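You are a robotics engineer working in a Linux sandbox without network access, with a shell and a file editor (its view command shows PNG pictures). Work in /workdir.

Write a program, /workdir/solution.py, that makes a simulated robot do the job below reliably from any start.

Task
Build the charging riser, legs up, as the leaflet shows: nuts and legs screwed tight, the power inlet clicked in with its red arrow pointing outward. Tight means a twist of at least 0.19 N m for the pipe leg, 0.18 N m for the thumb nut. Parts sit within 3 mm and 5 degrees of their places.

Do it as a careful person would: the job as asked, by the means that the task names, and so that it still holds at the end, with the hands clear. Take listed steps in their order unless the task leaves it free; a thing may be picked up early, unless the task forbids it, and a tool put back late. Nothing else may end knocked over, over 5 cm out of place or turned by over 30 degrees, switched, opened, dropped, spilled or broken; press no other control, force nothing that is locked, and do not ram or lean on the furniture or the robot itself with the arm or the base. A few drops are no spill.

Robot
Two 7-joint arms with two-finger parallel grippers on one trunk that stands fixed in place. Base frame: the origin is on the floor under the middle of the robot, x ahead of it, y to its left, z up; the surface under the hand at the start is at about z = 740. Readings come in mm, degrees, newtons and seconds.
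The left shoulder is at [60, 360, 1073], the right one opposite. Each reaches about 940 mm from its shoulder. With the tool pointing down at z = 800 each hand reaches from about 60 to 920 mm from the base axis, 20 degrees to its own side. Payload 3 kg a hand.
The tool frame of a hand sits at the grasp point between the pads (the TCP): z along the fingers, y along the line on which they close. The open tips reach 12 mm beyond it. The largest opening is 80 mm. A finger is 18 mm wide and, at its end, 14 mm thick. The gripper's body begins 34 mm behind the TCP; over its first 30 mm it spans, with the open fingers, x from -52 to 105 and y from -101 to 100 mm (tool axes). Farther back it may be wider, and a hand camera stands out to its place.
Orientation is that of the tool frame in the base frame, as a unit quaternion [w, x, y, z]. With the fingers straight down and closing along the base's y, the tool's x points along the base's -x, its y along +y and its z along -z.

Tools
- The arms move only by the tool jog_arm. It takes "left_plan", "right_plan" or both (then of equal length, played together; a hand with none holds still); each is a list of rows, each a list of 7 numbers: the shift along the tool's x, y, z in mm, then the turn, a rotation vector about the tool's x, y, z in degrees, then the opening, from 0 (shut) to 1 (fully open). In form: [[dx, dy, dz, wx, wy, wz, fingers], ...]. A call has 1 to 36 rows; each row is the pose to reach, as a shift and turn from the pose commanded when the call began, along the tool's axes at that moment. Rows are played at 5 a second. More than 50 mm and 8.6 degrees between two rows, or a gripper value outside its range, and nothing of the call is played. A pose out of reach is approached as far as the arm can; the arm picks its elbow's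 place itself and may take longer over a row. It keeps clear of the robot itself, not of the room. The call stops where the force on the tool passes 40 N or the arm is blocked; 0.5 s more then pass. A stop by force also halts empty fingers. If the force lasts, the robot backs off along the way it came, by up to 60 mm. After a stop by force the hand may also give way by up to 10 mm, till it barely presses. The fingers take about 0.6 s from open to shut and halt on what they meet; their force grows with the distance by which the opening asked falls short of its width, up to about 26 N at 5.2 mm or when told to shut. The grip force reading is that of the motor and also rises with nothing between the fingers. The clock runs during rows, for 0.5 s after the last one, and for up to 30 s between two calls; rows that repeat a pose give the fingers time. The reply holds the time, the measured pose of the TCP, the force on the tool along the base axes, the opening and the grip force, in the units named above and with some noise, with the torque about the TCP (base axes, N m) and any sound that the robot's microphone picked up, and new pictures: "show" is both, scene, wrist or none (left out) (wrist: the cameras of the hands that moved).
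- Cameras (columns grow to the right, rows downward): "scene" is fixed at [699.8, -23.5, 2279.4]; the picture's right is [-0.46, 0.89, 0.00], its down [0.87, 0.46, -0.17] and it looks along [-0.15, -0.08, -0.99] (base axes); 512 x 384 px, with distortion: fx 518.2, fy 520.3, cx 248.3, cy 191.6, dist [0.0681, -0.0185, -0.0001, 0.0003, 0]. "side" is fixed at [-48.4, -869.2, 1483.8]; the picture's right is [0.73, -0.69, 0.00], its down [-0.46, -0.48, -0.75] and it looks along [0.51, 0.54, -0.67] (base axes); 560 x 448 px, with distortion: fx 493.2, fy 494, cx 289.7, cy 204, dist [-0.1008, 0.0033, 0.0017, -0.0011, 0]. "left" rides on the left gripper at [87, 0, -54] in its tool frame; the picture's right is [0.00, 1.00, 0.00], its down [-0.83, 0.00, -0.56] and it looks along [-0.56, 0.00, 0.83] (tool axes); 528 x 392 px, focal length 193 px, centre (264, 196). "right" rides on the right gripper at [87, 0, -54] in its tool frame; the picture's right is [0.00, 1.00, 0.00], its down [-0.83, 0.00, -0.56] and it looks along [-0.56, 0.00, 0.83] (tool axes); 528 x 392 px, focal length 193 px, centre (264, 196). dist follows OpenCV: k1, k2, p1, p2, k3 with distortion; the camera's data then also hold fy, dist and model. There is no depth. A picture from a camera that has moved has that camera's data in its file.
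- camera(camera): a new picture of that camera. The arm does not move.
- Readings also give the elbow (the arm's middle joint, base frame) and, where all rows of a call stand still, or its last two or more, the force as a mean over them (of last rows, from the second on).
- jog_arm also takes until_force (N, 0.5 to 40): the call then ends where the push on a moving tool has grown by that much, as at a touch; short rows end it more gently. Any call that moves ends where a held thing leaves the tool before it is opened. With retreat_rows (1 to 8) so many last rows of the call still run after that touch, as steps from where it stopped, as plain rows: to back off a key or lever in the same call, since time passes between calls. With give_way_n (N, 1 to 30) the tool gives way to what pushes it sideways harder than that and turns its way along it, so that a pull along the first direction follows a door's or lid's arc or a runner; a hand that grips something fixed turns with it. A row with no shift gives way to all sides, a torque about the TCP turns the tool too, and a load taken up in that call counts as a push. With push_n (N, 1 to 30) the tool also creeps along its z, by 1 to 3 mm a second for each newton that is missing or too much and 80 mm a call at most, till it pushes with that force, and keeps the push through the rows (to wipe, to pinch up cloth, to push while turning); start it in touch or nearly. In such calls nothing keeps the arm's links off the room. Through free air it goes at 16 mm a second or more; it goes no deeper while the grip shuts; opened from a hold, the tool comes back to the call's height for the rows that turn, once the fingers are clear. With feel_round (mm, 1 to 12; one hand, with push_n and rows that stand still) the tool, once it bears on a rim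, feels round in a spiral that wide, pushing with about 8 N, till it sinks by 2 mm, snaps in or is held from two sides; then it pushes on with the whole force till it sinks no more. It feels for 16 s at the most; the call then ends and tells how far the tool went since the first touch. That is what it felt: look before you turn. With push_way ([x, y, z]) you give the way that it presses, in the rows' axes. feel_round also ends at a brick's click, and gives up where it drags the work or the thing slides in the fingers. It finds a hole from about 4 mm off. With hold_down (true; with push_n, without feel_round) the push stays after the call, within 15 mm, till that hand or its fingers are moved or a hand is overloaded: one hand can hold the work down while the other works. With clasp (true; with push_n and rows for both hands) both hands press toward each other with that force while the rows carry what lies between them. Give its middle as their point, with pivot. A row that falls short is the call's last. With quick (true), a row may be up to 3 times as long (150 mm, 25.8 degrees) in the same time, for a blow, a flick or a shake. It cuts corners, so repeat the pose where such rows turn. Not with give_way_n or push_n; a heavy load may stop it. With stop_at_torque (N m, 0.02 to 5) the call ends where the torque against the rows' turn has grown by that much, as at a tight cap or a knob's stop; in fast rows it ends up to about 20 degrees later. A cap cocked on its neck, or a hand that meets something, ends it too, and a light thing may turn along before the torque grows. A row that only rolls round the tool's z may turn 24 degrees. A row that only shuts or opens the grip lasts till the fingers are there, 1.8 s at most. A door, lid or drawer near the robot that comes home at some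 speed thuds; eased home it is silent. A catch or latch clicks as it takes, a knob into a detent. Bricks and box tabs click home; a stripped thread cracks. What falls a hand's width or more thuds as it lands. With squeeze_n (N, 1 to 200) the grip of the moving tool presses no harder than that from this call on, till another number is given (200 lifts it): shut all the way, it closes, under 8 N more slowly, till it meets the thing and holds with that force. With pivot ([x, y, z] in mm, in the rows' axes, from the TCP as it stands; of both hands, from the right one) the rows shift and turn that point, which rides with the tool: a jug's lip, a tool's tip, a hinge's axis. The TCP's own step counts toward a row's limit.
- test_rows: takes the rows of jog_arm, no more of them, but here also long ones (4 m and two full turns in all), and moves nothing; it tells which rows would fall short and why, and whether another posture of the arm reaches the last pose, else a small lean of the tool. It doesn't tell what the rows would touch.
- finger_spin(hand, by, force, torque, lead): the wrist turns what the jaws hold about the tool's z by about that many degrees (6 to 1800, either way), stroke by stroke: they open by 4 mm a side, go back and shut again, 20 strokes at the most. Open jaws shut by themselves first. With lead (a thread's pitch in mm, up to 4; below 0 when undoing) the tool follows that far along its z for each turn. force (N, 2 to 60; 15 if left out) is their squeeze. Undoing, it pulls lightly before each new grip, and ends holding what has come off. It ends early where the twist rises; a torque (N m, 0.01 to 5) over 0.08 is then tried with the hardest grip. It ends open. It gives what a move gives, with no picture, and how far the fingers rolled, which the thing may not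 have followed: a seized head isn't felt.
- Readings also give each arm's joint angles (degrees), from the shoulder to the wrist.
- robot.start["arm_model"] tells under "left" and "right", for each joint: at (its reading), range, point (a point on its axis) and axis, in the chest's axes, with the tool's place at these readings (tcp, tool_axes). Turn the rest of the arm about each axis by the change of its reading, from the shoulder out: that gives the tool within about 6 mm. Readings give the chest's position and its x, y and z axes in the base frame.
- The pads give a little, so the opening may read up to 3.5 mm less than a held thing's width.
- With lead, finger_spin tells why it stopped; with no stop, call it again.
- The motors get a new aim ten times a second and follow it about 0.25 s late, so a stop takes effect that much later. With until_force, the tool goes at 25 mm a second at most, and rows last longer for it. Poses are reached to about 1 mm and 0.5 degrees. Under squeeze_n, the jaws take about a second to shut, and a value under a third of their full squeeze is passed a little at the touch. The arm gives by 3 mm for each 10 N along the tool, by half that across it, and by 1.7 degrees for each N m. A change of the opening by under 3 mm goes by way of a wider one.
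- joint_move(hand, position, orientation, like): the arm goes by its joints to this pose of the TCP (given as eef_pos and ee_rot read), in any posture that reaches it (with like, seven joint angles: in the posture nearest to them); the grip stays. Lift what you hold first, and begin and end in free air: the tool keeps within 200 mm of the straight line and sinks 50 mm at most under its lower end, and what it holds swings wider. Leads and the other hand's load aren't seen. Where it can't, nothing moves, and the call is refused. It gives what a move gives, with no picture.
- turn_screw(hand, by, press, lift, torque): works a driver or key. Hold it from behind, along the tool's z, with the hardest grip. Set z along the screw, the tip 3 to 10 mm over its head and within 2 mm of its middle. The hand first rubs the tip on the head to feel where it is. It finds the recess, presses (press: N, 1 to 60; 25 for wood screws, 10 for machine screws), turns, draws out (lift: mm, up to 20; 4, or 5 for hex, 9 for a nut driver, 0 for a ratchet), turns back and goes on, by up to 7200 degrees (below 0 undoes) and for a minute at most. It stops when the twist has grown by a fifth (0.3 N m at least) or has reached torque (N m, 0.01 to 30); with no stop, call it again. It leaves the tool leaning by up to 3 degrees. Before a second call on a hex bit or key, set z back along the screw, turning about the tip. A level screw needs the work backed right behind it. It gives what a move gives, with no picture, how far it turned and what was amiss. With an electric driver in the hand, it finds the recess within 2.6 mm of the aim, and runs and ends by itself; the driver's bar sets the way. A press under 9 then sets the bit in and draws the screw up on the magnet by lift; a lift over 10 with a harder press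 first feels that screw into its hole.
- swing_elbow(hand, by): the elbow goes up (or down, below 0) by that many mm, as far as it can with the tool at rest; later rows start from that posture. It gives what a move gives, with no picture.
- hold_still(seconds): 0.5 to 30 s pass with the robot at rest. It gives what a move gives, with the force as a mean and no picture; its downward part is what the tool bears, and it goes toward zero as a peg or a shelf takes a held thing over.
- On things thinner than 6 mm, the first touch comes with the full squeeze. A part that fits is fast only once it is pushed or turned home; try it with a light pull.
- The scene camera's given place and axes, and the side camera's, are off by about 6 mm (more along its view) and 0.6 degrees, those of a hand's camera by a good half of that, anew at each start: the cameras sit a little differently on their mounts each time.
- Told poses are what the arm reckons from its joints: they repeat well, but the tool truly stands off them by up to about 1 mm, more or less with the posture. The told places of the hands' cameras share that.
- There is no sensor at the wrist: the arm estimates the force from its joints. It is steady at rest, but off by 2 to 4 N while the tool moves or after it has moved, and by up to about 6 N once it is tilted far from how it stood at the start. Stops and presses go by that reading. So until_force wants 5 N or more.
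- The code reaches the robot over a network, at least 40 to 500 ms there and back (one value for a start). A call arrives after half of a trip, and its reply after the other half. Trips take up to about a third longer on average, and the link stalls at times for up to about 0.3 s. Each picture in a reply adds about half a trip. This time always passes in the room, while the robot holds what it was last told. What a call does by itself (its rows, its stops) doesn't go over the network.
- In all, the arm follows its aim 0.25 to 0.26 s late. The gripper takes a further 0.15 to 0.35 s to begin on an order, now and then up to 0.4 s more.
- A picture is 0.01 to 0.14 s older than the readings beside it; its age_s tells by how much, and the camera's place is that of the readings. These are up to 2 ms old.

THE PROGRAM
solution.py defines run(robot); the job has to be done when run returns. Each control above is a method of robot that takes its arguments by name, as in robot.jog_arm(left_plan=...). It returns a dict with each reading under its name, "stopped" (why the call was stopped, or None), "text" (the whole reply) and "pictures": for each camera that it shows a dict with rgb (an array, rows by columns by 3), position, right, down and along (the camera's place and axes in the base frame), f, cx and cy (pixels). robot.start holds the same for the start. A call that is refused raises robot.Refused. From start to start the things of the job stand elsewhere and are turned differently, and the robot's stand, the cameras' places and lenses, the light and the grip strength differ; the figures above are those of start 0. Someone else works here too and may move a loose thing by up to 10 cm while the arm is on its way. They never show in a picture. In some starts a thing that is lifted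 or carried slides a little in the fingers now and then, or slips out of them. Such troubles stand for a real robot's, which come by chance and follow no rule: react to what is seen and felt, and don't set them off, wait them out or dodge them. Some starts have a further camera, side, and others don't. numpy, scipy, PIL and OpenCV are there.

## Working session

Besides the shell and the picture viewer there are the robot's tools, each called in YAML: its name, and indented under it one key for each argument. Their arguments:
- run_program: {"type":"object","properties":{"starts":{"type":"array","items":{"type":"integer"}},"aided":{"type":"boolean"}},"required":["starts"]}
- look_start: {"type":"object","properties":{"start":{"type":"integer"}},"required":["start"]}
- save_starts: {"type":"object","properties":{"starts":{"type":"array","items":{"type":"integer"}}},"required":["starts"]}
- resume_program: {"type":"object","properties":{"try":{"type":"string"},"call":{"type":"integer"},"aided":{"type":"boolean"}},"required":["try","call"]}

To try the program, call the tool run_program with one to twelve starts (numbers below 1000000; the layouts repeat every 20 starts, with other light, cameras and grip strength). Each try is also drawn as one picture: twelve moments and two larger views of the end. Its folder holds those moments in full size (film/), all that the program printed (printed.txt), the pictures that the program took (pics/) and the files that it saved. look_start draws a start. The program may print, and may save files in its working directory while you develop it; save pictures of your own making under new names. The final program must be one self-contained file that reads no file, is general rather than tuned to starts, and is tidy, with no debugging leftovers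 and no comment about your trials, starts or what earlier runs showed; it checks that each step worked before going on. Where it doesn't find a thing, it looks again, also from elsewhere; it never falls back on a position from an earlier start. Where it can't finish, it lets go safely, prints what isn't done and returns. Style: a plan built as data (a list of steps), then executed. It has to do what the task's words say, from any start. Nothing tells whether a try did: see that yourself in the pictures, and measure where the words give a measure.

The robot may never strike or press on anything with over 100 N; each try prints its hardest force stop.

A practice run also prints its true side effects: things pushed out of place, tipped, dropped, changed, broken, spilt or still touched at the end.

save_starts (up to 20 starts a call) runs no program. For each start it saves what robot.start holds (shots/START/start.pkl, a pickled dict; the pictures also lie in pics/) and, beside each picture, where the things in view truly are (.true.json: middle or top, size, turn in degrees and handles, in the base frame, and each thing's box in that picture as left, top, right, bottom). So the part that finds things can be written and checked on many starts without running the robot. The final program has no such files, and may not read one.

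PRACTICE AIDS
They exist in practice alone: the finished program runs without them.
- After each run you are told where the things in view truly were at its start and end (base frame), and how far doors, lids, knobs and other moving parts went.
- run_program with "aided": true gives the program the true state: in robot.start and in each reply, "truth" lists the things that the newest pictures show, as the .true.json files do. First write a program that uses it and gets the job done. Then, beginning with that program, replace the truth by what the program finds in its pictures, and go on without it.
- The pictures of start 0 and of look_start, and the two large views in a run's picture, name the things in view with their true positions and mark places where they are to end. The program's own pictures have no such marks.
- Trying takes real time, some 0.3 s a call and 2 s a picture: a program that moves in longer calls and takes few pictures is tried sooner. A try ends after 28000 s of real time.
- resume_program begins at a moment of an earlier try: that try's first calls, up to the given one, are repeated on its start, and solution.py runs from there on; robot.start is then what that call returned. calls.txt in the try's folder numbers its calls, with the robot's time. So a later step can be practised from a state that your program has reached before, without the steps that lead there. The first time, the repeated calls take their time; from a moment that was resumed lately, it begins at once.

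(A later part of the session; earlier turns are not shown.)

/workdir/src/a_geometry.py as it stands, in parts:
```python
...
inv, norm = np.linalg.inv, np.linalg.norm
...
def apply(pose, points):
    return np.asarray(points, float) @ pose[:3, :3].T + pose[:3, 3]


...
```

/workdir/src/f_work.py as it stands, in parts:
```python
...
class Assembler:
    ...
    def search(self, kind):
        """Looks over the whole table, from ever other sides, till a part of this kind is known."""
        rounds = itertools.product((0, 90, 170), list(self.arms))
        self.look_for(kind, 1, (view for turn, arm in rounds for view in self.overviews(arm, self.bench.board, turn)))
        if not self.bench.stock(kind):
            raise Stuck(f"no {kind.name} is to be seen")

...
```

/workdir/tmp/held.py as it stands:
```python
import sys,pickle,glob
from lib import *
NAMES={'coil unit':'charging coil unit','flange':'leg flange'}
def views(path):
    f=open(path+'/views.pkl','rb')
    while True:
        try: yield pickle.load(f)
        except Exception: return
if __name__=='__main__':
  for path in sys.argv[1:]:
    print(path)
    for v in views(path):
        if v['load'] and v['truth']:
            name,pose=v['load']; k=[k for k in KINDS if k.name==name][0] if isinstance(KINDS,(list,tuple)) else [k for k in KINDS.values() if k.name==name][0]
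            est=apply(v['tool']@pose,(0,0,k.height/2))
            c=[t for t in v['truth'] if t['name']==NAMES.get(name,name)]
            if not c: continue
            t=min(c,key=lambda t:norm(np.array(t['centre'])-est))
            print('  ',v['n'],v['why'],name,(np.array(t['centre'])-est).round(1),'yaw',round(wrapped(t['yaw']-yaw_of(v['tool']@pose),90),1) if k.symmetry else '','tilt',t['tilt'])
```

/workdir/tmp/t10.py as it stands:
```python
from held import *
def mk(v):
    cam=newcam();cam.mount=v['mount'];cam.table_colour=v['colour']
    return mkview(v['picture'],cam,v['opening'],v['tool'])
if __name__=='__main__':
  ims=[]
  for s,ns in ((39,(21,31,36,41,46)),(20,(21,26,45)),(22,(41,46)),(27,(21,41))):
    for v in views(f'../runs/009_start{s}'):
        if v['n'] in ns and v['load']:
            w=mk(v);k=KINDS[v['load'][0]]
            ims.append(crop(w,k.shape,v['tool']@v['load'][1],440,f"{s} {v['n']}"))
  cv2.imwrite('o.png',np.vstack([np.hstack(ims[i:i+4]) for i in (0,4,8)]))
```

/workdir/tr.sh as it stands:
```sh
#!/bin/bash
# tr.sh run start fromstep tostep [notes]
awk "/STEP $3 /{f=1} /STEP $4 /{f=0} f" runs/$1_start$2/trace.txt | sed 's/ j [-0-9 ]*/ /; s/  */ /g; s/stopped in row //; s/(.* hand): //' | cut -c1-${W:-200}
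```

View /workdir/runs/020_start66/film.png

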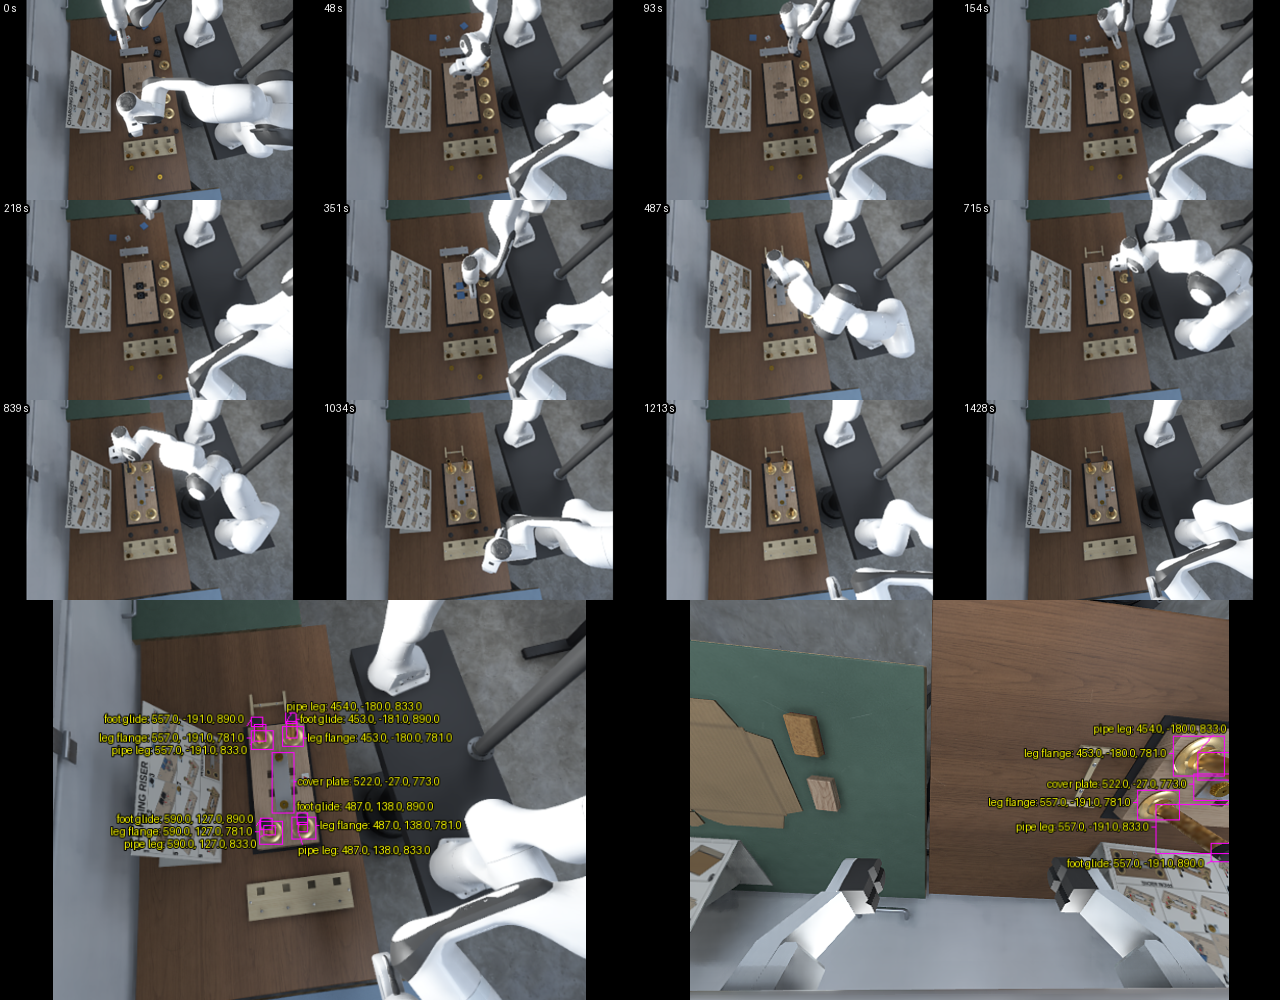

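```bash
cd /workdir; for s in 67 57 69; do echo == $s; grep -B3 -A1 "passed its limit" runs/020_start$s/trace.txt | sed 's/ j [-0-9 ]*/ /; s/  */ /g; s/stopped in row //' | cut -c1-170; done; for s in 51 54 55 57 59 61 63 64 66 67 69 70; do echo == $s; awk '/STEP/{printf "\n%s %s:", $3,$4; t=0} /## stroke/{if($5=="True") printf " %s*(%s)", $3,$4; p=1; next} p&&/jog n=6 /{for(i=1;i<=NF;i++) if($i=="F"){printf " [%s%s]",$(i+4),(/grew/?" STOP":"")}} {p=0}' runs/020_start$s/trace.txt | grep -E "thumb|pipe" | sed 's/thumb//; s/pipe//' | paste -sd'|'; done
```

```text
== 67
## touch gap 16.8 rest 5 entry 19.5 [0 0 0]
523 846.9 l jog n=2 593.3 22.0 899.7 y-70.9 t0.4 F -2 0 0 tw-0.29 o25.7 
524 847.8 l jog n=2 594.4 21.6 900.2 y-70.9 t0.4 F -1 0 1 tw0.10 o25.7 
525 850.1 l jog n=9 until=8 593.6 22.8 882.0 y-70.9 t0.3 F -3 0 0 tw-0.16 o25.7 9 (left hand): the force on the tool passed its limit at 40 N (the readings are from after
## touch gap 4.3 rest 5 entry 19.5 [1.1 0. 0. ]
== 57
198 374.9 r jog n=3 627.1 19.5 804.0 y83.8 t0.3 F -2 1 0 tw0.06 o53.3 
199 377.4 r jog n=9 until=8 627.4 19.6 784.0 y84.1 t0.2 F -4 0 3 tw0.16 o53.3 
## touch gap -0.7 rest 2 entry 16.5 [0 0 0]
200 378.6 r jog n=1 627.5 19.4 784.3 y84.2 t0.0 F -2 0 0 tw0.05 o61.9 1 (right hand): the force on the tool passed its limit at 40 N (the readings are from after the stop
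201 380.2 r jog n=4 627.5 19.7 839.5 y84.2 t0.0 F -2 3 -1 tw0.05 o67.3 
== 69
## load [-3.19 0.43 1.84 -0. 0.7 -0. ] 0.9 -0.01 0.64 
## board [-2.28 0.75 0.17 0. 0. -0.1 ] 0.98
510 888.6 l jog n=3 597.2 170.8 899.0 y-57.2 t0.3 F -1 0 -2 tw0.09 o26.8 
511 890.9 l jog n=9 until=8 596.5 171.4 882.2 y-57.2 t0.3 F 0 0 -1 tw-0.09 o26.8 9 (left hand): the force on the tool passed its limit at 40 N (the readings are from afte
## touch gap 5.0 rest 5 entry 19.5 [0 0 0]
== 51
6 : 43*(2194) 2*(2204) [tw0.05]|7 : 91*(2186) 21*(2207) [tw0.13]|12 : 176*(1101) 2*(1111) [tw-0.31 STOP]|13 : 151*(1098) 4*(1108) [tw-0.32 STOP]|14 : 211*(1104) 4*(1114) [tw-0.18 STOP]|15 : 182*(1101) 3*(1111) [tw0.50]
== 54
6 : 227*(2347) 52*(2399) [tw0.09]|7 : 115*(2204) 21*(2225) [tw0.11]|12 : 165*(1093) 13*(1105) [tw0.19]|13 : 212*(1102) 5*(1112) [tw0.35]|14 : 191*(1088) 11*(1099) [tw0.28]|15 : 180*(1107) 1*(1117) [tw0.17]
== 55
6 : 163*(2190) 11*(2201) [tw0.05]|7 : 130*(2215) 18*(2232) [tw-0.15]|12 : 190*(1100) 5*(1110) [tw0.28]|13 : 205*(1102) 5*(1112) [tw0.14]|14 : 195*(1101) 1*(1111) [tw0.19]|15 : 151*(1101) 3*(1111) [tw0.08]
== 57
6 : 81*(2199) 2*(2209) [tw0.09]|7 : 100*(2193) 3*(2203) [tw0.42]|12 : 187*(1113) 9*(1123) [tw-0.20 STOP]|13 : 196*(1103) 1*(1113) [tw-0.11 STOP]|14 : 211*(1104) 4*(1114) [tw-0.22 STOP]|15 : 204*(1114) 3*(1124) [tw0.01 STOP]
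== 59
6 : 140*(2189) 17*(2207) [tw0.19]|7 : 96*(2209) 2*(2219) [tw0.40]|12 : 211*(1099) 4*(1109) [tw-0.21 STOP]|13 : 183*(1099) 5*(1109) [tw0.30]|14 : 49*(439) 147*(1103) 16*(1118) [tw0.63]|15 : 210*(1106) 4*(1116) [tw0.29]
== 61
6 : 106*(2205) 3*(2215) [tw0.00 STOP]|7 : 159*(2197) 4*(2207) [tw0.37]|12 : 185*(1097) 2*(1107) [tw-0.48 STOP]|13 : 211*(1107) 13*(1120) [tw-0.12 STOP]|14 : 207*(1103) 5*(1113) [tw-0.20 STOP]|15 : 176*(1102) 4*(1112) [tw-0.37 STOP]
== 63
6 : 153*(2184) 83*(2267) 1*(2277) [tw-0.01]|7 : 105*(2189) 1*(2199) [tw0.06]|12 : 177*(1101) 4*(1111) [tw0.27]|13 : 206*(1108) 15*(1123) [tw0.08]|14 : 209*(1100) 2*(1110) [tw0.31]|15 : 181*(1099) 11*(1111) [tw-0.17 STOP]
== 64
6 : 149*(2198) 19*(2217) [tw-0.22 STOP]|7 : 112*(2189) 12*(2201) [tw0.03 STOP]|12 : 169*(1102) 5*(1112) [tw-0.36 STOP]|13 : 204*(1100) 3*(1110) [tw-0.22 STOP]|14 : 201*(1102) 1*(1112) [tw-0.35 STOP]|15 : 188*(1106) 2*(1116) [tw-0.37 STOP]
== 66
6 : 122*(2232) 8*(2242) [tw-0.01]|7 : 119*(2190) 19*(2209) [tw0.13]|12 : 213*(1103) 9*(1113) [tw0.03]|13 : 226*(1109) 9*(1119) [tw-0.09]|14 : 209*(1109) 2*(1119) [tw0.13]|15 : 156*(1102) 15*(1116) [tw0.09]
== 67
6 : 40*(2193) 5*(2203) [tw0.00 STOP]|7 : 1*(156) 93*(249) 16*(2209) 2*(2219) [tw0.06 STOP]|12 : 173*(1102) 4*(1112) [tw-0.12 STOP]|13 : 73*(212) 115*(328) 226*(1094) 23*(1117) [tw0.21]|14 : 0*(909) 200*(1109) 1*(1119) [tw-0.29 STOP]|15 : 178*(1099) 1*(1109) [tw-0.41 STOP]
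== 69
6 : 87*(2210) 27*(2238) [tw0.16]|7 : 20*(2196) 83*(2279) 78*(2357) 80*(2438) 23*(2460) [tw0.27]|12 : 188*(1103) 20*(1123) [tw0.37]|13 : 196*(1108) 7*(1118) [tw0.38]|14 : 186*(1094) 3*(1104) [tw0.34]|15 : 165*(1113) 5*(1123) [tw0.04]
== 70
6 : 76*(2340) 31*(2371) [tw0.22]|7 : 66*(2224) 0*(2234) [tw0.29]|12 : 184*(1113) 17*(1130) [tw0.32]|13 : 179*(1089) 6*(1099) [tw0.16 STOP]|14 : 208*(1101) 32*(1132) [tw0.46]|15 : 221*(878) 218*(1096) 31*(1127) [tw0.21]
```

```bash
cd /workdir; for s in 66 67; do echo == $s; grep "^##" runs/020_start$s/trace.txt | awk '/STEP 16/{f=1} f' | sed 's/  */ /g' | awk '/touch gap/{printf "%s ", $4; next} {print}' | grep -v -E "look foot|height|^## board" | cut -c1-150 | grep -B7 -A9 -E "not in its seat|not go into"; done; for s in 51 54 55 57 59 61 63 64 66 67 69 70; do echo -n "$s: "; awk '/STEP/{if(n>1)printf "%s:%d ", st, n; st=$3; n=0} /touch gap/{n++} END{if(n>1)printf "%s:%d ", st, n; print ""}' runs/020_start$s/trace.txt; done; grep -c DOUBT runs/020_*/trace.txt | paste -sd' '
```

```text
== 66
## pressed gap 11.0 []
## pressed gap 11.1 []
## seated? [-1.11 -0.54 -0. ] 0.42 colour 0.91 match 0.40
## DOUBT felt False
## examine foot glide [ 557.77 -190.99 903.8 ]
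## identify t31 11.6 0.66; t173 4.1 0.23; t104 4.0 0.22; [ 555.05 -194.67 898.93]
## examined foot glide [ 555.05 -194.67 898.93] tilt 31 score 0.66
## TROUBLE the foot glide is not in its seat
## examine foot glide [ 557.77 -190.99 903.8 ]
## identify t31 11.2 0.64; t173 4.0 0.23; t73 3.9 0.21; [ 555.14 -194.74 898.88]
## examined foot glide [ 555.14 -194.74 898.88] tilt 31 score 0.64
## grasp foot glide right [ 551.95 -200.27 909.34 16.42 -28.43 58.45] hold [26.] 0 47.5 False 43.4
## gripped [-3.66 0.02 2.29 0.06 -0.18 -0.04] 0.46
## load [0.05 0.04 0.33 0. 4.06 0. ] 0.61 -1.43 0.35 SLID 
## set down [ 636. -348. 740.31 0. -0. 100. ] tilt 0 lean 0
## grasp foot glide right [ 636. -348. 766.31 0. -0. 40. ] hold [26.] 0 47.5 True 4.5
## gripped [-0.17 -0.07 -0.41 -0.16 -0.03 0. ] 0.71
== 67
## gripped [-2.38 0.01 0.58 0.02 0.21 -0. ] 0.45
## load [ 4.79 -0.04 -3.47 -0. 1.64 -0. ] 0.86 0.25 0.55 
## set down [764. 212. 740.72 0. -0. -0. ] tilt 0 lean 6
## grasp foot glide left [764. 212. 766.72 -0. -0. -60. ] hold [26.] 0 47.5 True 5.2
## gripped [-1. 0.07 0.18 0.16 0.03 0. ] 0.53
## load [ 3.61 -0.06 -3.07 -0. 2.6 0. ] 0.94 0.06 0.49 TURNED
16.7 16.8 16.7 15.5 16.7 16.7 16.7 ## load [ 0.19 0.04 -0.19 -0. 0.15 -0. ] 0.87 0.02 0.87 
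16.2 16.5 16.2 15.4 16.2 16.6 16.6 16.6 16.4 15.1 14.4 14.9 16.5 16.6 16.7 16.5 16.7 ## TROUBLE the foot glide does not go into its seat
## load [ 0.02 0.05 0.05 -0. -0.33 0. ] 0.91 -0.02 0.94 
## set down [348. -60. 740.72 -0. 0. -40. ] tilt 0 lean 3
## grasp foot glide left [ 348. -60. 766.72 -0. -0. -100. ] hold [26.] 0 47.5 True 4.4
## gripped [-0.98 -0.06 -0.11 -0.13 0.22 0. ] 0.77
## load [ 3.74 0.01 -2.96 0. 2.5 0. ] 0.93 -0.05 0.61 
8.8 ## pressed gap -1.9 []
## seated? [0.58 1.09 0. ] 0.85 colour 1.00 match 0.89
51: 3:6 6:4 12:4 16:4 
54: 6:4 7:3 8:8 12:3 13:3 15:2 16:18 17:3 18:17 19:18 
55: 4:5 12:3 14:2 16:3 
57: 2:5 7:4 13:3 
59: 0:4 1:5 7:3 18:4 19:3 
61: 16:2 
63: 0:5 2:2 4:4 5:6 
64: 4:5 8:2 9:2 17:16 
66: 1:5 3:5 16:2 
67: 7:2 9:17 14:2 19:25 
69: 
70: 7:4 13:2 
runs/020_start51/trace.txt:0 runs/020_start54/trace.txt:1 runs/020_start55/trace.txt:0 runs/020_start57/trace.txt:1 runs/020_start59/trace.txt:0 runs/020_start61/trace.txt:0 runs/020_start63/trace.txt:0 runs/020_start64/trace.txt:0 runs/020_start66/trace.txt:1 runs/020_start67/trace.txt:0 runs/020_start69/trace.txt:0 runs/020_start70/trace.txt:0
```

```bash
cd /workdir; grep "^##" runs/020_start54/trace.txt | sed 's/  */ /g' | awk '/touch gap/{printf "%s ", $4; l=$0; sub(/.*entry [0-9.]* /,"",l); t=1; next} t{print l; t=0} {print}' | grep -E "calibr|STEP|load|board|^[0-9-]|seated|DOUBT|gripped" | sed 's/## //; s/colour.*//' | awk '/STEP/{printf "\n"} {printf "%s | ", $0}' | cut -c1-420; cd tmp;  python held.py ../runs/020_start54 | head -40
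```

```text
calibrated [575.91 -32.11 770.48 0. 0. -5.92] 0.9866743916570104 [ 89.14 1.73 -58.91 -26.67 -26.59 87.04] | calibrated [576.76 -32.61 772.75 0. 0. -6.01] 0.9884708737864077 [ 85.68 1.61 -55.68 -26.9 -27.33 86.86] | 
STEP 0 coil unit (0, -33, -23) | gripped [ 0.9 0. -0.05 0.01 -0.11 0. ] 0.73 | load [-2.2 -0.3 1.81 0. 0.49 -0. ] 0.97 -0.1 0.77  | board [-0.11 0.45 -0.14 0. 0. 0. ] 0.99 | 0.1 [0 0 0] | board [ 0.44 0.1 -0.19 0. 0. -0.13] 1.0 | seated? [-0.32 0.42 -0.43] 0.56  | 
STEP 1 coil unit (0, 33, -23) | gripped [0.54 0.05 0.18 0.17 0.02 0.04] 0.78 | load [-1.96 0.11 1.71 0. -0.36 -0. ] 0.97 -0.12 0.83  | gripped [ 0.67 -0.06 -0.45 -0.21 -0.15 0. ] 0.71 | load [-0.99 0.19 0.42 0. 1.88 0. ] 0.9 0.03 0.76  | board [-0.2 0.05 0.29 0. 0. 0.08] 0.99 | 0.1 [0 0 0] | board [-0.08 0.29 -0.14 0. 0. -0.02] 0.99 | seated? [-0.29 0.3 -0.04] 0.61  | 
STEP 2 foam pad (0, -33, -8) | gripped [-0.09 -0.02 0.05 -0.09 -0.08 -0. ] 0.95 | load [-1.63 0.1 1.23 -0. 0.31 0. ] 0.92 0.04 0.95  | board [ 0.07 -0.47 0.27 0. 0. 0.06] 0.99 | -0.2 [0 0 0] | board [ 0.07 0.13 -0.3 0. 0. -0.01] 0.97 | seated? [-0.14 0.94 0.19] 0.76  | 
STEP 3 foam pad (0, 33, -8) | gripped [ 0.59 0.03 -0.26 0.1 0.06 -0. ] 0.93 | load [-1.44 0.07 1.23 -0. 0.83 -0. ] 0.93 -0.17 0.91  | board [-0.11 0.07 0.21 0. 0. 0.06] 1.0 | -0.5 [0 0 0] | board [ 0. 0.14 -0.11 0. 0. -0.08] 0.99 | seated? [-0.41 0.82 0.47] 0.7  | 
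STEP 4 power inlet (-78.45, 0, -13.2) | gripped [-0.14 -0.09 0.05 -0.18 -0.18 0. ] 0.73 | load [-0.55 -0.01 0.07 -0. 2.66 0. ] 0.95 0.14 0.84  | board [ 0.06 -0.43 0.18 0. 0. 0.01] 0.99 | 0.2 [0 0 0] | board [-0.12 0.24 0.47 0. 0. 0.14] 0.8 | seated? [ 0.21 0.52 -0.74] 0.82  | 
STEP 5 cover plate (0, 0, 0.5) | gripped [ 1.03 -0.04 0.94 -0.22 0.24 -0. ] 0.55 | load [ 0.01 -0.14 0.32 0. 0.45 0. ] 0.61 -0.91 0.57  | board [-0.16 -0.83 -0.61 0. 0. -0.17] 0.96 | -0.2 [0 0 0] | board [0.11 0.84 0.08 0. 0. 0.03] 0.97 | seated? [-0.49 0.15 -0.34] 0.84  | 
STEP 6 thumb nut (0, -82, 5) | gripped [ 0.63 0. 0.55 0. 0. -0. ] 0.78 | load [-4.78 0.02 3.32 -0. 3.07 0. ] 0.99 -0.04 0.74  | board [-1.26 -0. -2.28 0. 0. 0.23] 1.0 | 13.3 13.1 10.3 8.1 [-0.5 1. 0. ] | board [-0.99 0.39 0.11 0. 0. -0.24] 0.99 | seated? [ 0.45 -0.52 -0. ] 0.91  | 
STEP 7 thumb nut (0, 82, 5) | gripped [ 0.3 -0. 0.54 -0.01 0.16 -0. ] 0.73 | load [-3.9 0.08 2.76 -0. 1.39 0. ] 1.0 -0.08 0.73  | board [ 0.49 -0.06 -0.22 0. 0. -0.05] 1.0 | 9.2 13.2 8.6 [0.6 1. 0. ] | board [-0.45 0.55 0.02 0. 0. 0.14] 1.0 | seated? [0.92 0.11 0. ] 0.88  | DOUBT felt True | 
STEP 8 flange (52, -160, 0) | gripped [ 1.33 0.12 0.25 0.32 -0.02 -0. ] 0.51 | load [-5.08 -1.94 5.91 0. 6.33 0. ] 0.34 -0.1 0.67  | board [-0.38 0.36 0.4 0. 0. 0.09] 1.0 | 3.1 24.7 2.7 2.8 2.6 2.7 4.4 [ 0.5 -1. 0. ] | load [-0.97 -0.14 1.27 -0. -0.06 0. ] 0.67 -3.04 0.5 SLID  | board [-0.22 0.1 0.08 0. 0. -0. ] 1.0 | -0.8 [0 0 0] | board [ 0.52 -0.65 0.21 0. 0. -0.02] 0.99 | seated? [-0.34 -1.61 0. ] 0.79  | 
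STEP 9 flange (-52, -160, 0) | gripped [ 0.02 0.09 -0.15 0.24 -0.09 0. ] 0.55 | load [ 2.97 0.22 -1.54 0. -4.6 0. ] 0.58 -2.98 0.73 SLID  | board [ 0.1 0.6 -0.22 0. 0. -0.18] 1.0 | -0.3 [0 0 0] | board [-0.45 -0.06 -0.29 0. 0. 0.06] 0.99 | seated? [ 0.07 -2.06 0. ] 0.82  | 
STEP 10 flange (52, 160, 0) | gripped [-0.58 -0.05 -0.46 -0.12 -0.22 -0. ] 0.59 | load [-11.73 0. 9.23 -0. 5.95 -0. ] 0.31 -2.38 0.67 SLID  | board [ 1.55 -0.71 2.22 0. 0. -0.12] 1.0 | -0.9 [0 0 0] | board [0. 0.02 0.54 0. 0. 0.04] 1.0 | seated? [-0.64 0.74 0. ] 0.82  | 
STEP 11 flange (-52, 160, 0) | gripped [-0.11 0.09 -0.15 0.24 0.1 -0. ] 0.72 | load [ 0.63 -0.09 1.85 -0. -0.21 -0. ] 0.65 -2.39 0.6 SLID  | board [-0.31 -0.1 -0.5 0. 0. -0.03] 1.0 | -1.6 [0 0 0] | board [ 0.01 0.19 0.37 0. 0. -0.03] 1.0 | seated? [-0.21 0.8 -0. ] 0.83  | 
STEP 12 pipe leg (52, -160, 5.5) | gripped [ 1.55 -0.09 -0.35 -0.05 -0.1 -0. ] 0.65 | load [ 4.36 0.01 -3.61 -0. -3.19 0. ] 0.74 -0.53 0.63  | board [-1.14 0.25 -2.46 0. 0. 0.21] 1.0 | 21.0 20.6 6.5 [0.6 1. 0. ] | board [ 0.13 -0.4 -0.38 0. 0. -0.07] 0.96 | seated? [ 0.27 -0.09 -0. ] 0.86  | 
STEP 13 pipe leg (-52, -160, 5.5) | gripped [ 2.51 0. -0.55 0. -0. 0. ] 0.67 | load [-1.63 -0.02 -0.95 -0. -0.7 0. ] 0.69 -0.53 0.63  | board [-0.38 0.36 0.35 0. 0. -0.02] 1.0 | 20.9 20.8 6.5 [0.6 1. 0. ] | board [-0.63 -0.59 -0.87 0. 0. 0.18] 1.0 | seated? [ 0.3 0.11 -0. ] 0.86  | 
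STEP 14 pipe leg (52, 160, 5.5) | gripped [ 0.9 0.18 -0.05 0.1 -0.05 0. ] 0.76 | load [12.07 -0.07 -4.45 -0. -2.14 -0. ] 0.41 -2.2 0.81 SLID  | board [ 0.59 -0.42 0.59 0. 0. -0.09] 0.99 | 5.3 [0 0 0] | board [ 0.42 -0.03 0.06 0. 0. -0.12] 0.96 | seated? [ 0.15 0.03 -0. ] 0.85  | 
STEP 15 pipe leg (-52, 160, 5.5) | gripped [ 1.56 -0.06 -0.45 -0.04 -0.11 -0. ] 0.59 | load [ 2.27 0.47 -1.5 -0. -1.87 -0. ] 0.84 -1.33 0.5 SLID  | board [ 0. 0.45 -0.47 0. 0. 0.06] 1.0 | 20.3 6.3 [1.1 0. 0. ] | board [ 0.51 0.03 0.81 0. 0. -0.12] 0.95 | seated? [-0.39 0.13 -0. ] 0.85  | 
STEP 16 foot glide (52, -160, 106.5) | gripped [ 0.51 -0.12 0.15 -0.26 -0. 0. ] 0.79 | load [-0.29 0.32 -0.5 -0. 2.33 0. ] 0.88 0.14 0.81  | board [-1.08 0.1 0.08 0. 0. 0.04] 1.0 | 15.1 15.2 14.1 14.7 15.6 16.2 16.2 [ 0.5 -1. 0. ] | load [-0.22 0.28 -0.4 -0. 2.41 -0. ] 0.94 0.01 0.79  | board [ 0.3 0.46 0.11 0. 0. -0.05] 1.0 | 14.6 15.4 14.4 14.1 15.5 15.9 16.1 15.3 14.8 13.6 8.8 [-0.7 2.1 0. ] | board [ 0.07 0.04 -0
STEP 17 foot glide (-52, -160, 106.5) | gripped [ 1.06 0.07 0.35 0.16 -0.01 -0. ] 0.75 | load [ 0.47 0.05 -0.97 0. 3.02 0. ] 0.92 -0.09 0.75  | board [ 0.08 0.34 -0.24 0. 0. 0.02] 1.0 | 15.0 15.3 8.9 [0.6 1. 0. ] | board [-0.37 -0.15 -0.02 0. 0. 0.06] 1.0 | seated? [-0.38 -0.56 -0. ] 0.84  | 
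STEP 18 foot glide (52, 160, 106.5) | gripped [ 1.52 0.01 -0.05 0.01 -0.16 -0. ] 0.78 | load [-0.65 0.09 -0.28 0. 2.79 0. ] 0.94 0.03 0.84  | board [ 0.64 -0.51 -0.41 0. 0. -0.13] 1.0 | 16.7 16.7 15.5 14.7 17.1 17.0 17.1 [ 0.5 -1. 0. ] | load [-0.53 0.12 -0.39 0. 2.75 0. ] 0.94 0.07 0.75  | board [ 0.3 -0.32 0.25 0. 0. 0.01] 1.0 | 15.9 16.6 15.7 15.3 16.4 17.1 17.1 16.5 15.2 7.9 [0.7 2.1 0. ] | board [-0.03 0.25 -0.5
STEP 19 foot glide (-52, 160, 106.5) | gripped [ 1.29 -0.01 -1.1 -0.03 -0.04 0.01] 0.87 | load [ 0.57 0.08 -0.71 -0. 1.58 0. ] 0.96 0.02 0.91  | gripped [ 0.95 -0. -0.45 -0. -0. -0. ] 0.81 | load [-0.5 0.22 -0.41 -0. 2.94 -0. ] 0.92 0.06 0.77  | board [0.33 0.1 0.43 0. 0. 0.19] 1.0 | 17.0 17.0 16.4 16.2 17.2 17.0 17.0 [ 0.5 -1. 0. ] | load [-0.49 0.26 -0.44 0. 3.1 -0. ] 0.94 0.09 0.75  | board [-0.45 -0.16 0.19 0. 0.
../runs/020_start54
   21 check_load coil unit [-0.7  1.2 -2.7] yaw -0.8 tilt 0
   26 check_load coil unit [-0.2  1.2 -2.6] yaw -0.1 tilt 0
   30 check_load coil unit [-0.6  2.  -2.8] yaw 0.2 tilt 0
   35 check_load foam pad [-0.5  1.7 -2.7] yaw -0.1 tilt 0
   40 check_load foam pad [-0.4  1.6 -2.4] yaw -0.1 tilt 0
   50 check_load cover plate [-0.8  0.7 -2.8] yaw 0.2 tilt 0
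   69 check_load flange [ 0.2 -2.3 -2.2] yaw  tilt 0
   70 check_load flange [ 0.5 -0.7 -2. ] yaw  tilt 4
   75 check_load flange [ 0.6 -1.4 -2.3] yaw  tilt 0
   80 check_load flange [-0.4  0.7 -2.4] yaw  tilt 0
   85 check_load flange [-0.8 -0.1 -2.8] yaw  tilt 0
   90 check_load pipe leg [ 2.3 -4.5 -2.5] yaw  tilt 0
   95 check_load pipe leg [ 0.6 -4.9 -3.4] yaw  tilt 0
   100 check_load pipe leg [-164.5  256.4  -51.4] yaw  tilt 0
   105 check_load pipe leg [ 2.4 -3.5 -3. ] yaw  tilt 0
   110 check_load foot glide [ 0.5 -2.1 -2.1] yaw  tilt 0
   111 check_load foot glide [ 1.1 -1.9 -2.2] yaw  tilt 0
   116 check_load foot glide [-1.1 -1.4 -2.6] yaw  tilt 0
   121 check_load foot glide [-0.1 -2.4 -2.2] yaw  tilt 0
   122 check_load foot glide [ 0.1 -2.7 -2.6] yaw  tilt 0
   127 check_load foot glide [ 3.6  0.4 -2.1] yaw  tilt 0
   131 check_load foot glide [ 0.5 -2.6 -2.6] yaw  tilt 0
   132 check_load foot glide [ 0.6 -3.  -3.1] yaw  tilt 0
```

```bash
cd /workdir; for d in runs/013_* runs/019_* runs/020_*; do echo -n "${d##*start}: "; grep "^## calibrated" $d/trace.txt | tr -d '[]' | awk '{x[NR]=$3;y[NR]=$4;z[NR]=$5} END{printf "%.1f %.1f dxy %.1f %.1f | ", z[1]-770,z[2]-770,x[1]-x[2],y[1]-y[2]}'; done; echo; cd tmp; cat > t29.py <<'E'
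from t10 import *
for path in sorted(glob.glob('../runs/020_*')):
    E={}
    for v in views(path):
        if v['load'] and v['truth'] and v['why']=='check_load':
            name,pose=v['load'];k=KINDS[name];est=apply(v['tool']@pose,k.middle)
            c=[t for t in v['truth'] if t['name']==NAMES.get(name,name)]
            if not c: continue
            t=min(c,key=lambda t:norm(np.array(t['centre'])-est));d=np.array(t['centre'])-est
            if norm(d)<12: E.setdefault((v['side'][0],name[-4:]),[]).append(v['tool'][:3,:3].T@d)
    print(path[-2:],*[f"{a}:{b} {np.median(e,0).round(1)}".replace('  ',' ') for (a,b),e in sorted(E.items()) if len(e)>1])
E
python t29.py
```

```text
21: 1.1 0.9 dxy -0.1 0.8 | 23: 0.8 1.4 dxy -0.3 0.4 | 24: 0.1 0.5 dxy 0.6 0.0 | 27: 0.6 1.0 dxy 0.2 0.1 | 30: 0.1 1.2 dxy 0.4 -0.2 | 32: 0.1 0.6 dxy 0.1 -0.4 | 33: 0.7 0.3 dxy -0.1 0.2 | 36: 0.7 1.4 dxy 0.8 0.2 | 38: 0.8 1.5 dxy 0.2 0.1 | 39: -0.1 1.0 dxy -0.4 0.5 | 40: 0.6 -0.4 dxy -0.8 0.3 | 41: 0.9 1.0 dxy -0.9 0.4 | 43: 0.2 0.9 dxy 0.6 -0.8 | 44: 0.5 1.7 dxy 0.5 -0.5 | 46: 1.1 0.8 dxy 0.6 0.7 | 47: 0.9 1.0 dxy 0.6 0.2 | 49: -0.7 0.2 dxy -1.0 -0.7 | 50: 1.5 1.6 dxy -0.3 0.4 | 51: 0.7 0.5 dxy 0.5 0.5 | 54: 0.5 2.8 dxy -0.9 0.5 | 55: 0.5 1.2 dxy 0.1 0.1 | 57: 1.5 1.7 dxy -0.5 -0.7 | 59: 0.0 0.6 dxy 0.2 -0.0 | 61: 1.4 0.4 dxy -0.3 0.4 | 63: -0.2 -0.1 dxy 0.0 0.2 | 64: 1.6 1.0 dxy -0.5 0.0 | 66: 0.8 0.3 dxy -0.1 0.5 | 67: 1.1 0.7 dxy -0.5 -0.5 | 69: 0.9 1.0 dxy 0.3 0.2 | 70: 0.5 0.8 dxy -0.0 1.0 | 
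51 l:lide [ 0.9 -0.6 0.3] r: leg [-3.2 -0.1 0.2] r: pad [-1.3 0.  0.8] r:ange [ 0.3 -0.1 0.4] r:unit [-1.6 0.1 0.9]
54 l: leg [-4.9 0.7 2.9] l:ange [-1.3 0.5 2.2] l:lide [-2.5 0.5 2.6] r: pad [-1.6 0.6 2.5] r:ange [-0.2 0.6 2.6] r:unit [-1.1 0.8 2.7]
55 l: leg [-0.3 -0.3 1.1] l:ange [-1. -0.3 1.7] l:lide [-0.2 0.2 0.8] r: pad [-0.8 0.1 1.2] r:ange [0.1 0.1 1. ] r:unit [-0.7 -0.2 1.2]
57 l: leg [-1.8 0.2 1.6] l:ange [0.3 0.1 1.8] l:lide [ 0.4 -0.1 1.4] r: pad [-0.5 0.2 2.1] r:unit [-0.9 0.2 2. ]
59 l: leg [-2.1 -0.7 0.6] l:lide [-0.4 -0.4 0.5] r: leg [-1.3 0.5 0.6] r: pad [-1.1 0.4 0.5] r:ange [-0.4 0.6 0.6] r:lide [ 1.  0.3 -0.2] r:unit [-1.  0.5 0.8]
61 l: leg [1.2 0.3 0.6] l:ange [0.9 0.3 0.3] l:lide [ 1.7 0.2 -0.6] r: pad [-0.3 -0.6 0.3] r:unit [-1. -0.3 0. ]
63 l: leg [-1.2 0.3 0.1] l:ange [ 0.2 -0.2 0.1] l:lide [ 0.2 -0.3 -0.2] r: pad [-1.6 -0. -0.4] r:unit [-1. -0. -0.2]
64 l: leg [-0.  0.4 0.7] l:ange [0.7 0.2 0.4] l:lide [2.3 0.1 0.5] r: pad [-0.2 -0.2 0.2]
66 l: leg [-0.1 -0.2 0. ] l:ange [ 0.1 -0.3 0.9] l:lide [ 1.4 -0.2 -0.1] r: pad [-0.8 0.3 1.4] r:lide [1. 0.2 0.1] r:unit [-0.8 0.4 0.3]
67 l:lide [ 1.3 -0.1 0.8] r: leg [-1.2 0.7 0.9] r: pad [-0.  0.5 0.9] r:ange [-0.1 0.2 0.3] r:unit [-0.9 0.3 0.7]
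69 l: leg [-1.6 -0.1 0.8] l:ange [-0.4 -0.6 1.2] l:lide [ 0.6 -0.3 1.1] r:unit [-0.8 -0.1 0.7]
70 l: leg [-2.2 -0.5 0.7] l:ange [-0.4 -0.2 0.5] l:lide [-0.3 0.1 0.7] r: pad [-1.1 0.2 0.8] r:unit [-2.  0.2 0.4]
```

```bash
cd /workdir/tmp; cat > t30.py <<'E'
import sys,glob,re,numpy as np
for path in sorted(glob.glob(f'../runs/{sys.argv[1]}_*')):
    out=[];n=0;tot=0;many=0
    def flush():
        global n,tot,many
        tot+=n;many+=n>1
        if n>1:
            a=np.radians(yaw);tx=-np.array([np.cos(a),np.sin(a)]);ty=np.array([-np.sin(a),np.cos(a)])
            out.append(f"{step}{side} n{n} ({s@tx:.1f},{s@ty:.1f}) g{grip:.1f} h{hz:.1f}")
        n=0
    for l in open(path+'/trace.txt'):
        if l.startswith('## STEP'): flush();step=l.split()[2]
        elif l.startswith('## TROUBLE'): flush()
        elif l.startswith('## gripped'): grip=float(re.search(r'\[\s*(\S+)',l)[1])
        elif l.startswith('## height'): hz=float(re.search(r'\[(.*)\]',l)[1].split()[2])
        elif l.startswith('## touch'): n+=1;s=np.array(re.search(r'\[(.*)\]',l)[1].split(),float)[:2]
        elif ' jog ' in l: yaw=float(re.search(r' y(-?[\d.]+)',l)[1]);side=l.split()[2]
    flush();print(path[-2:],tot,many,' | '.join(out))
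E
python t30.py 020; cd ..;  W=150 ./tr.sh 020 66 16 17 | grep -m1 -B16 "pressed gap"; grep -A6 DOUBT runs/020_start5[47]/trace.txt | cut -c1-100 | head -3; grep -B1 DOUBT runs/020_start5[47]/trace.txt
```

```text
51 34 4 3r n6 (1.1,0.5) g0.3 h-1.4 | 6l n4 (0.3,1.1) g-0.1 h0.4 | 12r n4 (-0.4,-1.0) g1.6 h-0.9 | 16r n4 (-0.6,0.9) g2.1 h0.1
54 89 10 6l n4 (1.1,0.2) g0.6 h-1.8 | 7l n3 (-1.2,-0.0) g0.3 h-3.2 | 8l n8 (0.0,0.0) g1.3 h-1.8 | 12l n3 (-0.7,1.0) g1.6 h-2.5 | 13l n3 (-0.6,1.0) g2.5 h-3.1 | 15l n2 (-0.9,-0.7) g1.6 h-2.5 | 16l n18 (2.1,-0.7) g0.5 h-1.1 | 17l n3 (1.1,-0.3) g1.1 h-1.2 | 18l n17 (2.2,0.3) g1.5 h-2.2 | 19l n18 (0.7,2.1) g0.9 h-2.3
55 29 4 4r n5 (-1.1,0.1) g-1.2 h-1.1 | 12l n3 (-0.6,1.0) g1.9 h-0.4 | 14l n2 (-0.8,-0.7) g1.4 h-1.1 | 16l n3 (1.0,0.6) g-1.5 h0.3
57 29 3 2r n5 (0.1,1.1) g0.4 h-4.0 | 7l n4 (-0.1,1.1) g0.8 h0.2 | 13l n3 (-0.8,0.9) g-1.0 h-0.9
59 34 5 0r n4 (-0.9,0.6) g0.6 h-0.8 | 1r n5 (0.1,1.1) g1.3 h-1.6 | 7l n3 (-1.0,0.6) g0.5 h-0.1 | 18l n4 (1.1,-0.1) g0.1 h-1.4 | 19l n3 (-0.6,1.0) g0.7 h0.5
61 21 1 16l n2 (0.1,1.1) g-1.2 h2.1
63 33 4 0r n5 (0.1,1.1) g0.5 h-2.0 | 2r n2 (-0.1,-1.1) g0.7 h0.4 | 4r n4 (-0.6,-0.9) g-0.3 h-0.5 | 5r n6 (1.1,0.5) g1.1 h-0.9
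64 41 4 4r n5 (-1.1,0.1) g-0.5 h-0.5 | 8l n2 (0.1,1.1) g-0.3 h0.5 | 9l n2 (-0.5,1.0) g-1.2 h0.1 | 17l n16 (2.2,-0.4) g-2.6 h-0.1
66 28 2 1r n5 (0.1,1.1) g0.4 h-2.4 | 3r n5 (0.1,1.1) g0.8 h-0.5
67 62 4 7l n2 (-1.0,-0.5) g-2.1 h-0.8 | 9r n17 (-2.0,1.0) g0.7 h1.4 | 14l n2 (-0.9,-0.6) g0.0 h-0.3 | 19l n24 (-1.4,1.7) g-1.0 h1.1
69 20 0 
70 24 2 7l n4 (0.1,1.1) g2.1 h0.5 | 13l n2 (-1.1,-0.3) g-0.9 h-1.5
## gripped [-1.08 0. -0.11 0.01 0.16 0. ] 0.66
592 1117.5 l jog n=3 641.6 234.9 796.4 y-96.2 t0.2 F 2 -1 1 tw-0.23 o28.9 
593 1121.6 l jog n=16 558.9 -190.4 933.4 y-135.8 t0.5 F 0 2 0 tw-0.14 o28.9 
594 view 126 check_load
## load [ 4.93 0.21 -3.14 0. 1.67 -0. ] 0.76 -0.01 0.58 
## board [-0.17 0.64 -0.5 0. 0. -0.05] 0.91
595 1123.4 l jog n=3 558.2 -189.6 919.9 y-135.8 t0.1 F 2 0 0 tw-0.28 o28.9 
596 1125.2 l jog n=4 until=8 557.9 -190.8 915.3 y-135.8 t0.1 F 0 2 1 tw-0.40 o28.9 4 TOUCH; 
## touch gap 12.4 rest 12.5 entry 14 [0 0 0]
597 1128.7 l jog n=19 until=20 558.0 -190.9 915.3 y-135.8 t0.2 F 0 1 3 tw-0.17 o28.9 13 TOUCH; 
598 1130.0 l jog n=1 558.0 -189.8 914.3 y-135.8 t0.3 F 1 2 -1 tw-0.12 o42.9 
599 1131.6 l jog n=4 558.4 -189.8 969.3 y-135.8 t0.3 F 2 1 -1 tw-0.31 o42.9 
600 1133.2 l jog n=2 557.9 -191.0 955.9 y-135.7 t0.1 F 1 0 0 tw-0.34 o0.0 
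601 1134.4 l jog n=2 558.1 -190.5 934.1 y-135.7 t0.1 F 1 1 1 tw-0.36 o0.0 
602 1136.1 l jog n=8 until=8 557.7 -190.3 929.3 y-135.7 t0.1 F 2 2 3 tw-0.07 o0.0 5 TOUCH; 
603 1140.9 l jog n=24 until=27 558.6 -190.9 928.9 y-135.6 t0.5 F 2 1 3 tw-0.42 o0.0 20 TOUCH; 
## pressed gap 11.4 []
runs/020_start54/trace.txt:## DOUBT felt True
runs/020_start54/trace.txt-## examine thumb nut [583.23  50.62 789.49]
runs/020_start54/trace.txt-295 503.3 l jog n=29 583.6 50.9 849.8 y149.6 t0.5 F 2 2 0 tw0.05 o79.6 j 
runs/020_start54/trace.txt-## seated? [0.92 0.11 0.  ] 0.88 colour 0.35 match 0.58
runs/020_start54/trace.txt:## DOUBT felt True
--
runs/020_start57/trace.txt-## seated? [ 0.87  0.44 -0.  ] 0.7 colour 0.21 match 0.52
runs/020_start57/trace.txt:## DOUBT felt True
```

```bash
cd /workdir/tmp; cat > t31.py <<'E'
import sys,glob,re,numpy as np
A={};R={}
for path in sorted(p for a in sys.argv[1:] for p in glob.glob(f'../runs/{a}_*')):
    for l in open(path+'/trace.txt'):
        if l.startswith('## STEP'): k=l.split('(')[0].split()[-1]
        elif l.startswith('## touch'):
            w=l.split();g,rest,entry=float(w[3]),float(w[5]),float(w[7])
            (A if g<min(rest+2.5,(rest+entry)/2) else R).setdefault((k,rest,entry),[]).append(g)
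for k in A:
    g=np.array(A[k]+R.get(k,[]));u,c=np.unique(g.round(),return_counts=True)
    print(k,len(A[k]),len(R.get(k,[])),' '.join(f"{int(a)}:{b}" for a,b in zip(u,c)))
E
python t31.py 013 019 020; cd ..; grep -h "^## load" runs/020_*/trace.txt | grep -c TURNED; for s in 51 54 55 57 59 61 63 64 66 67 69 70; do awk -v s=$s '/STEP/{k=$4} /^## load/&&/SLID|TURNED/&&k!="flange"{print s,k,$0}' runs/020_start$s/trace.txt; done | sed 's/  */ /g'
```

```text
('unit', 0.0, 23.0) 51 39 -1:4 0:41 1:5 2:1 3:5 22:6 23:9 24:10 25:4 26:5
('pad', 0.0, 8.0) 47 28 -2:1 -1:10 0:34 1:1 2:1 7:8 8:14 9:6
('inlet', 4.0, 13.2) 27 17 0:14 1:12 2:1 12:2 13:7 14:8
('plate', 2.0, 16.5) 24 5 -1:4 0:13 1:7 16:2 17:3
('nut', 6.5, 12.3) 44 24 6:14 7:16 8:13 9:2 10:2 11:3 12:12 13:5 14:1
('flange', 0.0, 25.0) 87 343 -3:2 -2:20 -1:35 0:13 1:13 2:5 3:27 4:16 8:2 18:66 19:15 20:78 21:81 22:18 23:34 24:4 25:1
('leg', 5.0, 19.5) 85 35 2:1 3:3 4:21 5:44 6:16 17:2 18:6 19:3 20:17 21:7
('glide', 12.5, 14.0) 84 118 7:3 8:23 9:17 11:2 12:20 13:24 14:25 15:16 16:25 17:40 18:7
5
54 pipe ## load [12.07 -0.07 -4.45 -0. -2.14 -0. ] 0.41 -2.2 0.81 SLID 
54 pipe ## load [ 2.27 0.47 -1.5 -0. -1.87 -0. ] 0.84 -1.33 0.5 SLID 
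55 pipe ## load [ 4.79 -0.66 -2.13 -0. -1.82 0. ] 0.68 -1.33 0.53 SLID 
57 power ## load [-1.17 -0.54 0.54 0. 3.02 -0. ] 0.91 0.0 0.48 TURNED
57 cover ## load [ 2.09 -0.07 0.96 0. -0.32 -0. ] 0.78 -1.26 0.84 SLID 
59 pipe ## load [-1.26 -0.85 0.41 0. -0.26 0. ] 0.64 -1.37 0.52 SLID 
63 coil ## load [ 5. -3.47 -1.04 0. 2.27 -0. ] 0.56 -5.64 0.67 SLID 
63 foam ## load [-2.4 0.01 4.33 0. 0.97 0. ] 0.98 -2.37 0.21 SLID TURNED
64 foot ## load [ 6.09 -0.18 -4.23 0. 2.55 0. ] 0.91 -2.88 0.41 SLID TURNED
64 foot ## load [ 8.29 -0.14 -6. 0. 1.16 -0. ] 0.96 -0.07 0.44 TURNED
66 foam ## load [ 4.29 1.45 1.06 -0. 1.21 0. ] 0.62 -3.24 0.82 SLID 
66 foot ## load [0.05 0.04 0.33 0. 4.06 0. ] 0.61 -1.43 0.35 SLID 
67 foot ## load [ 3.61 -0.06 -3.07 -0. 2.6 0. ] 0.94 0.06 0.49 TURNED
```

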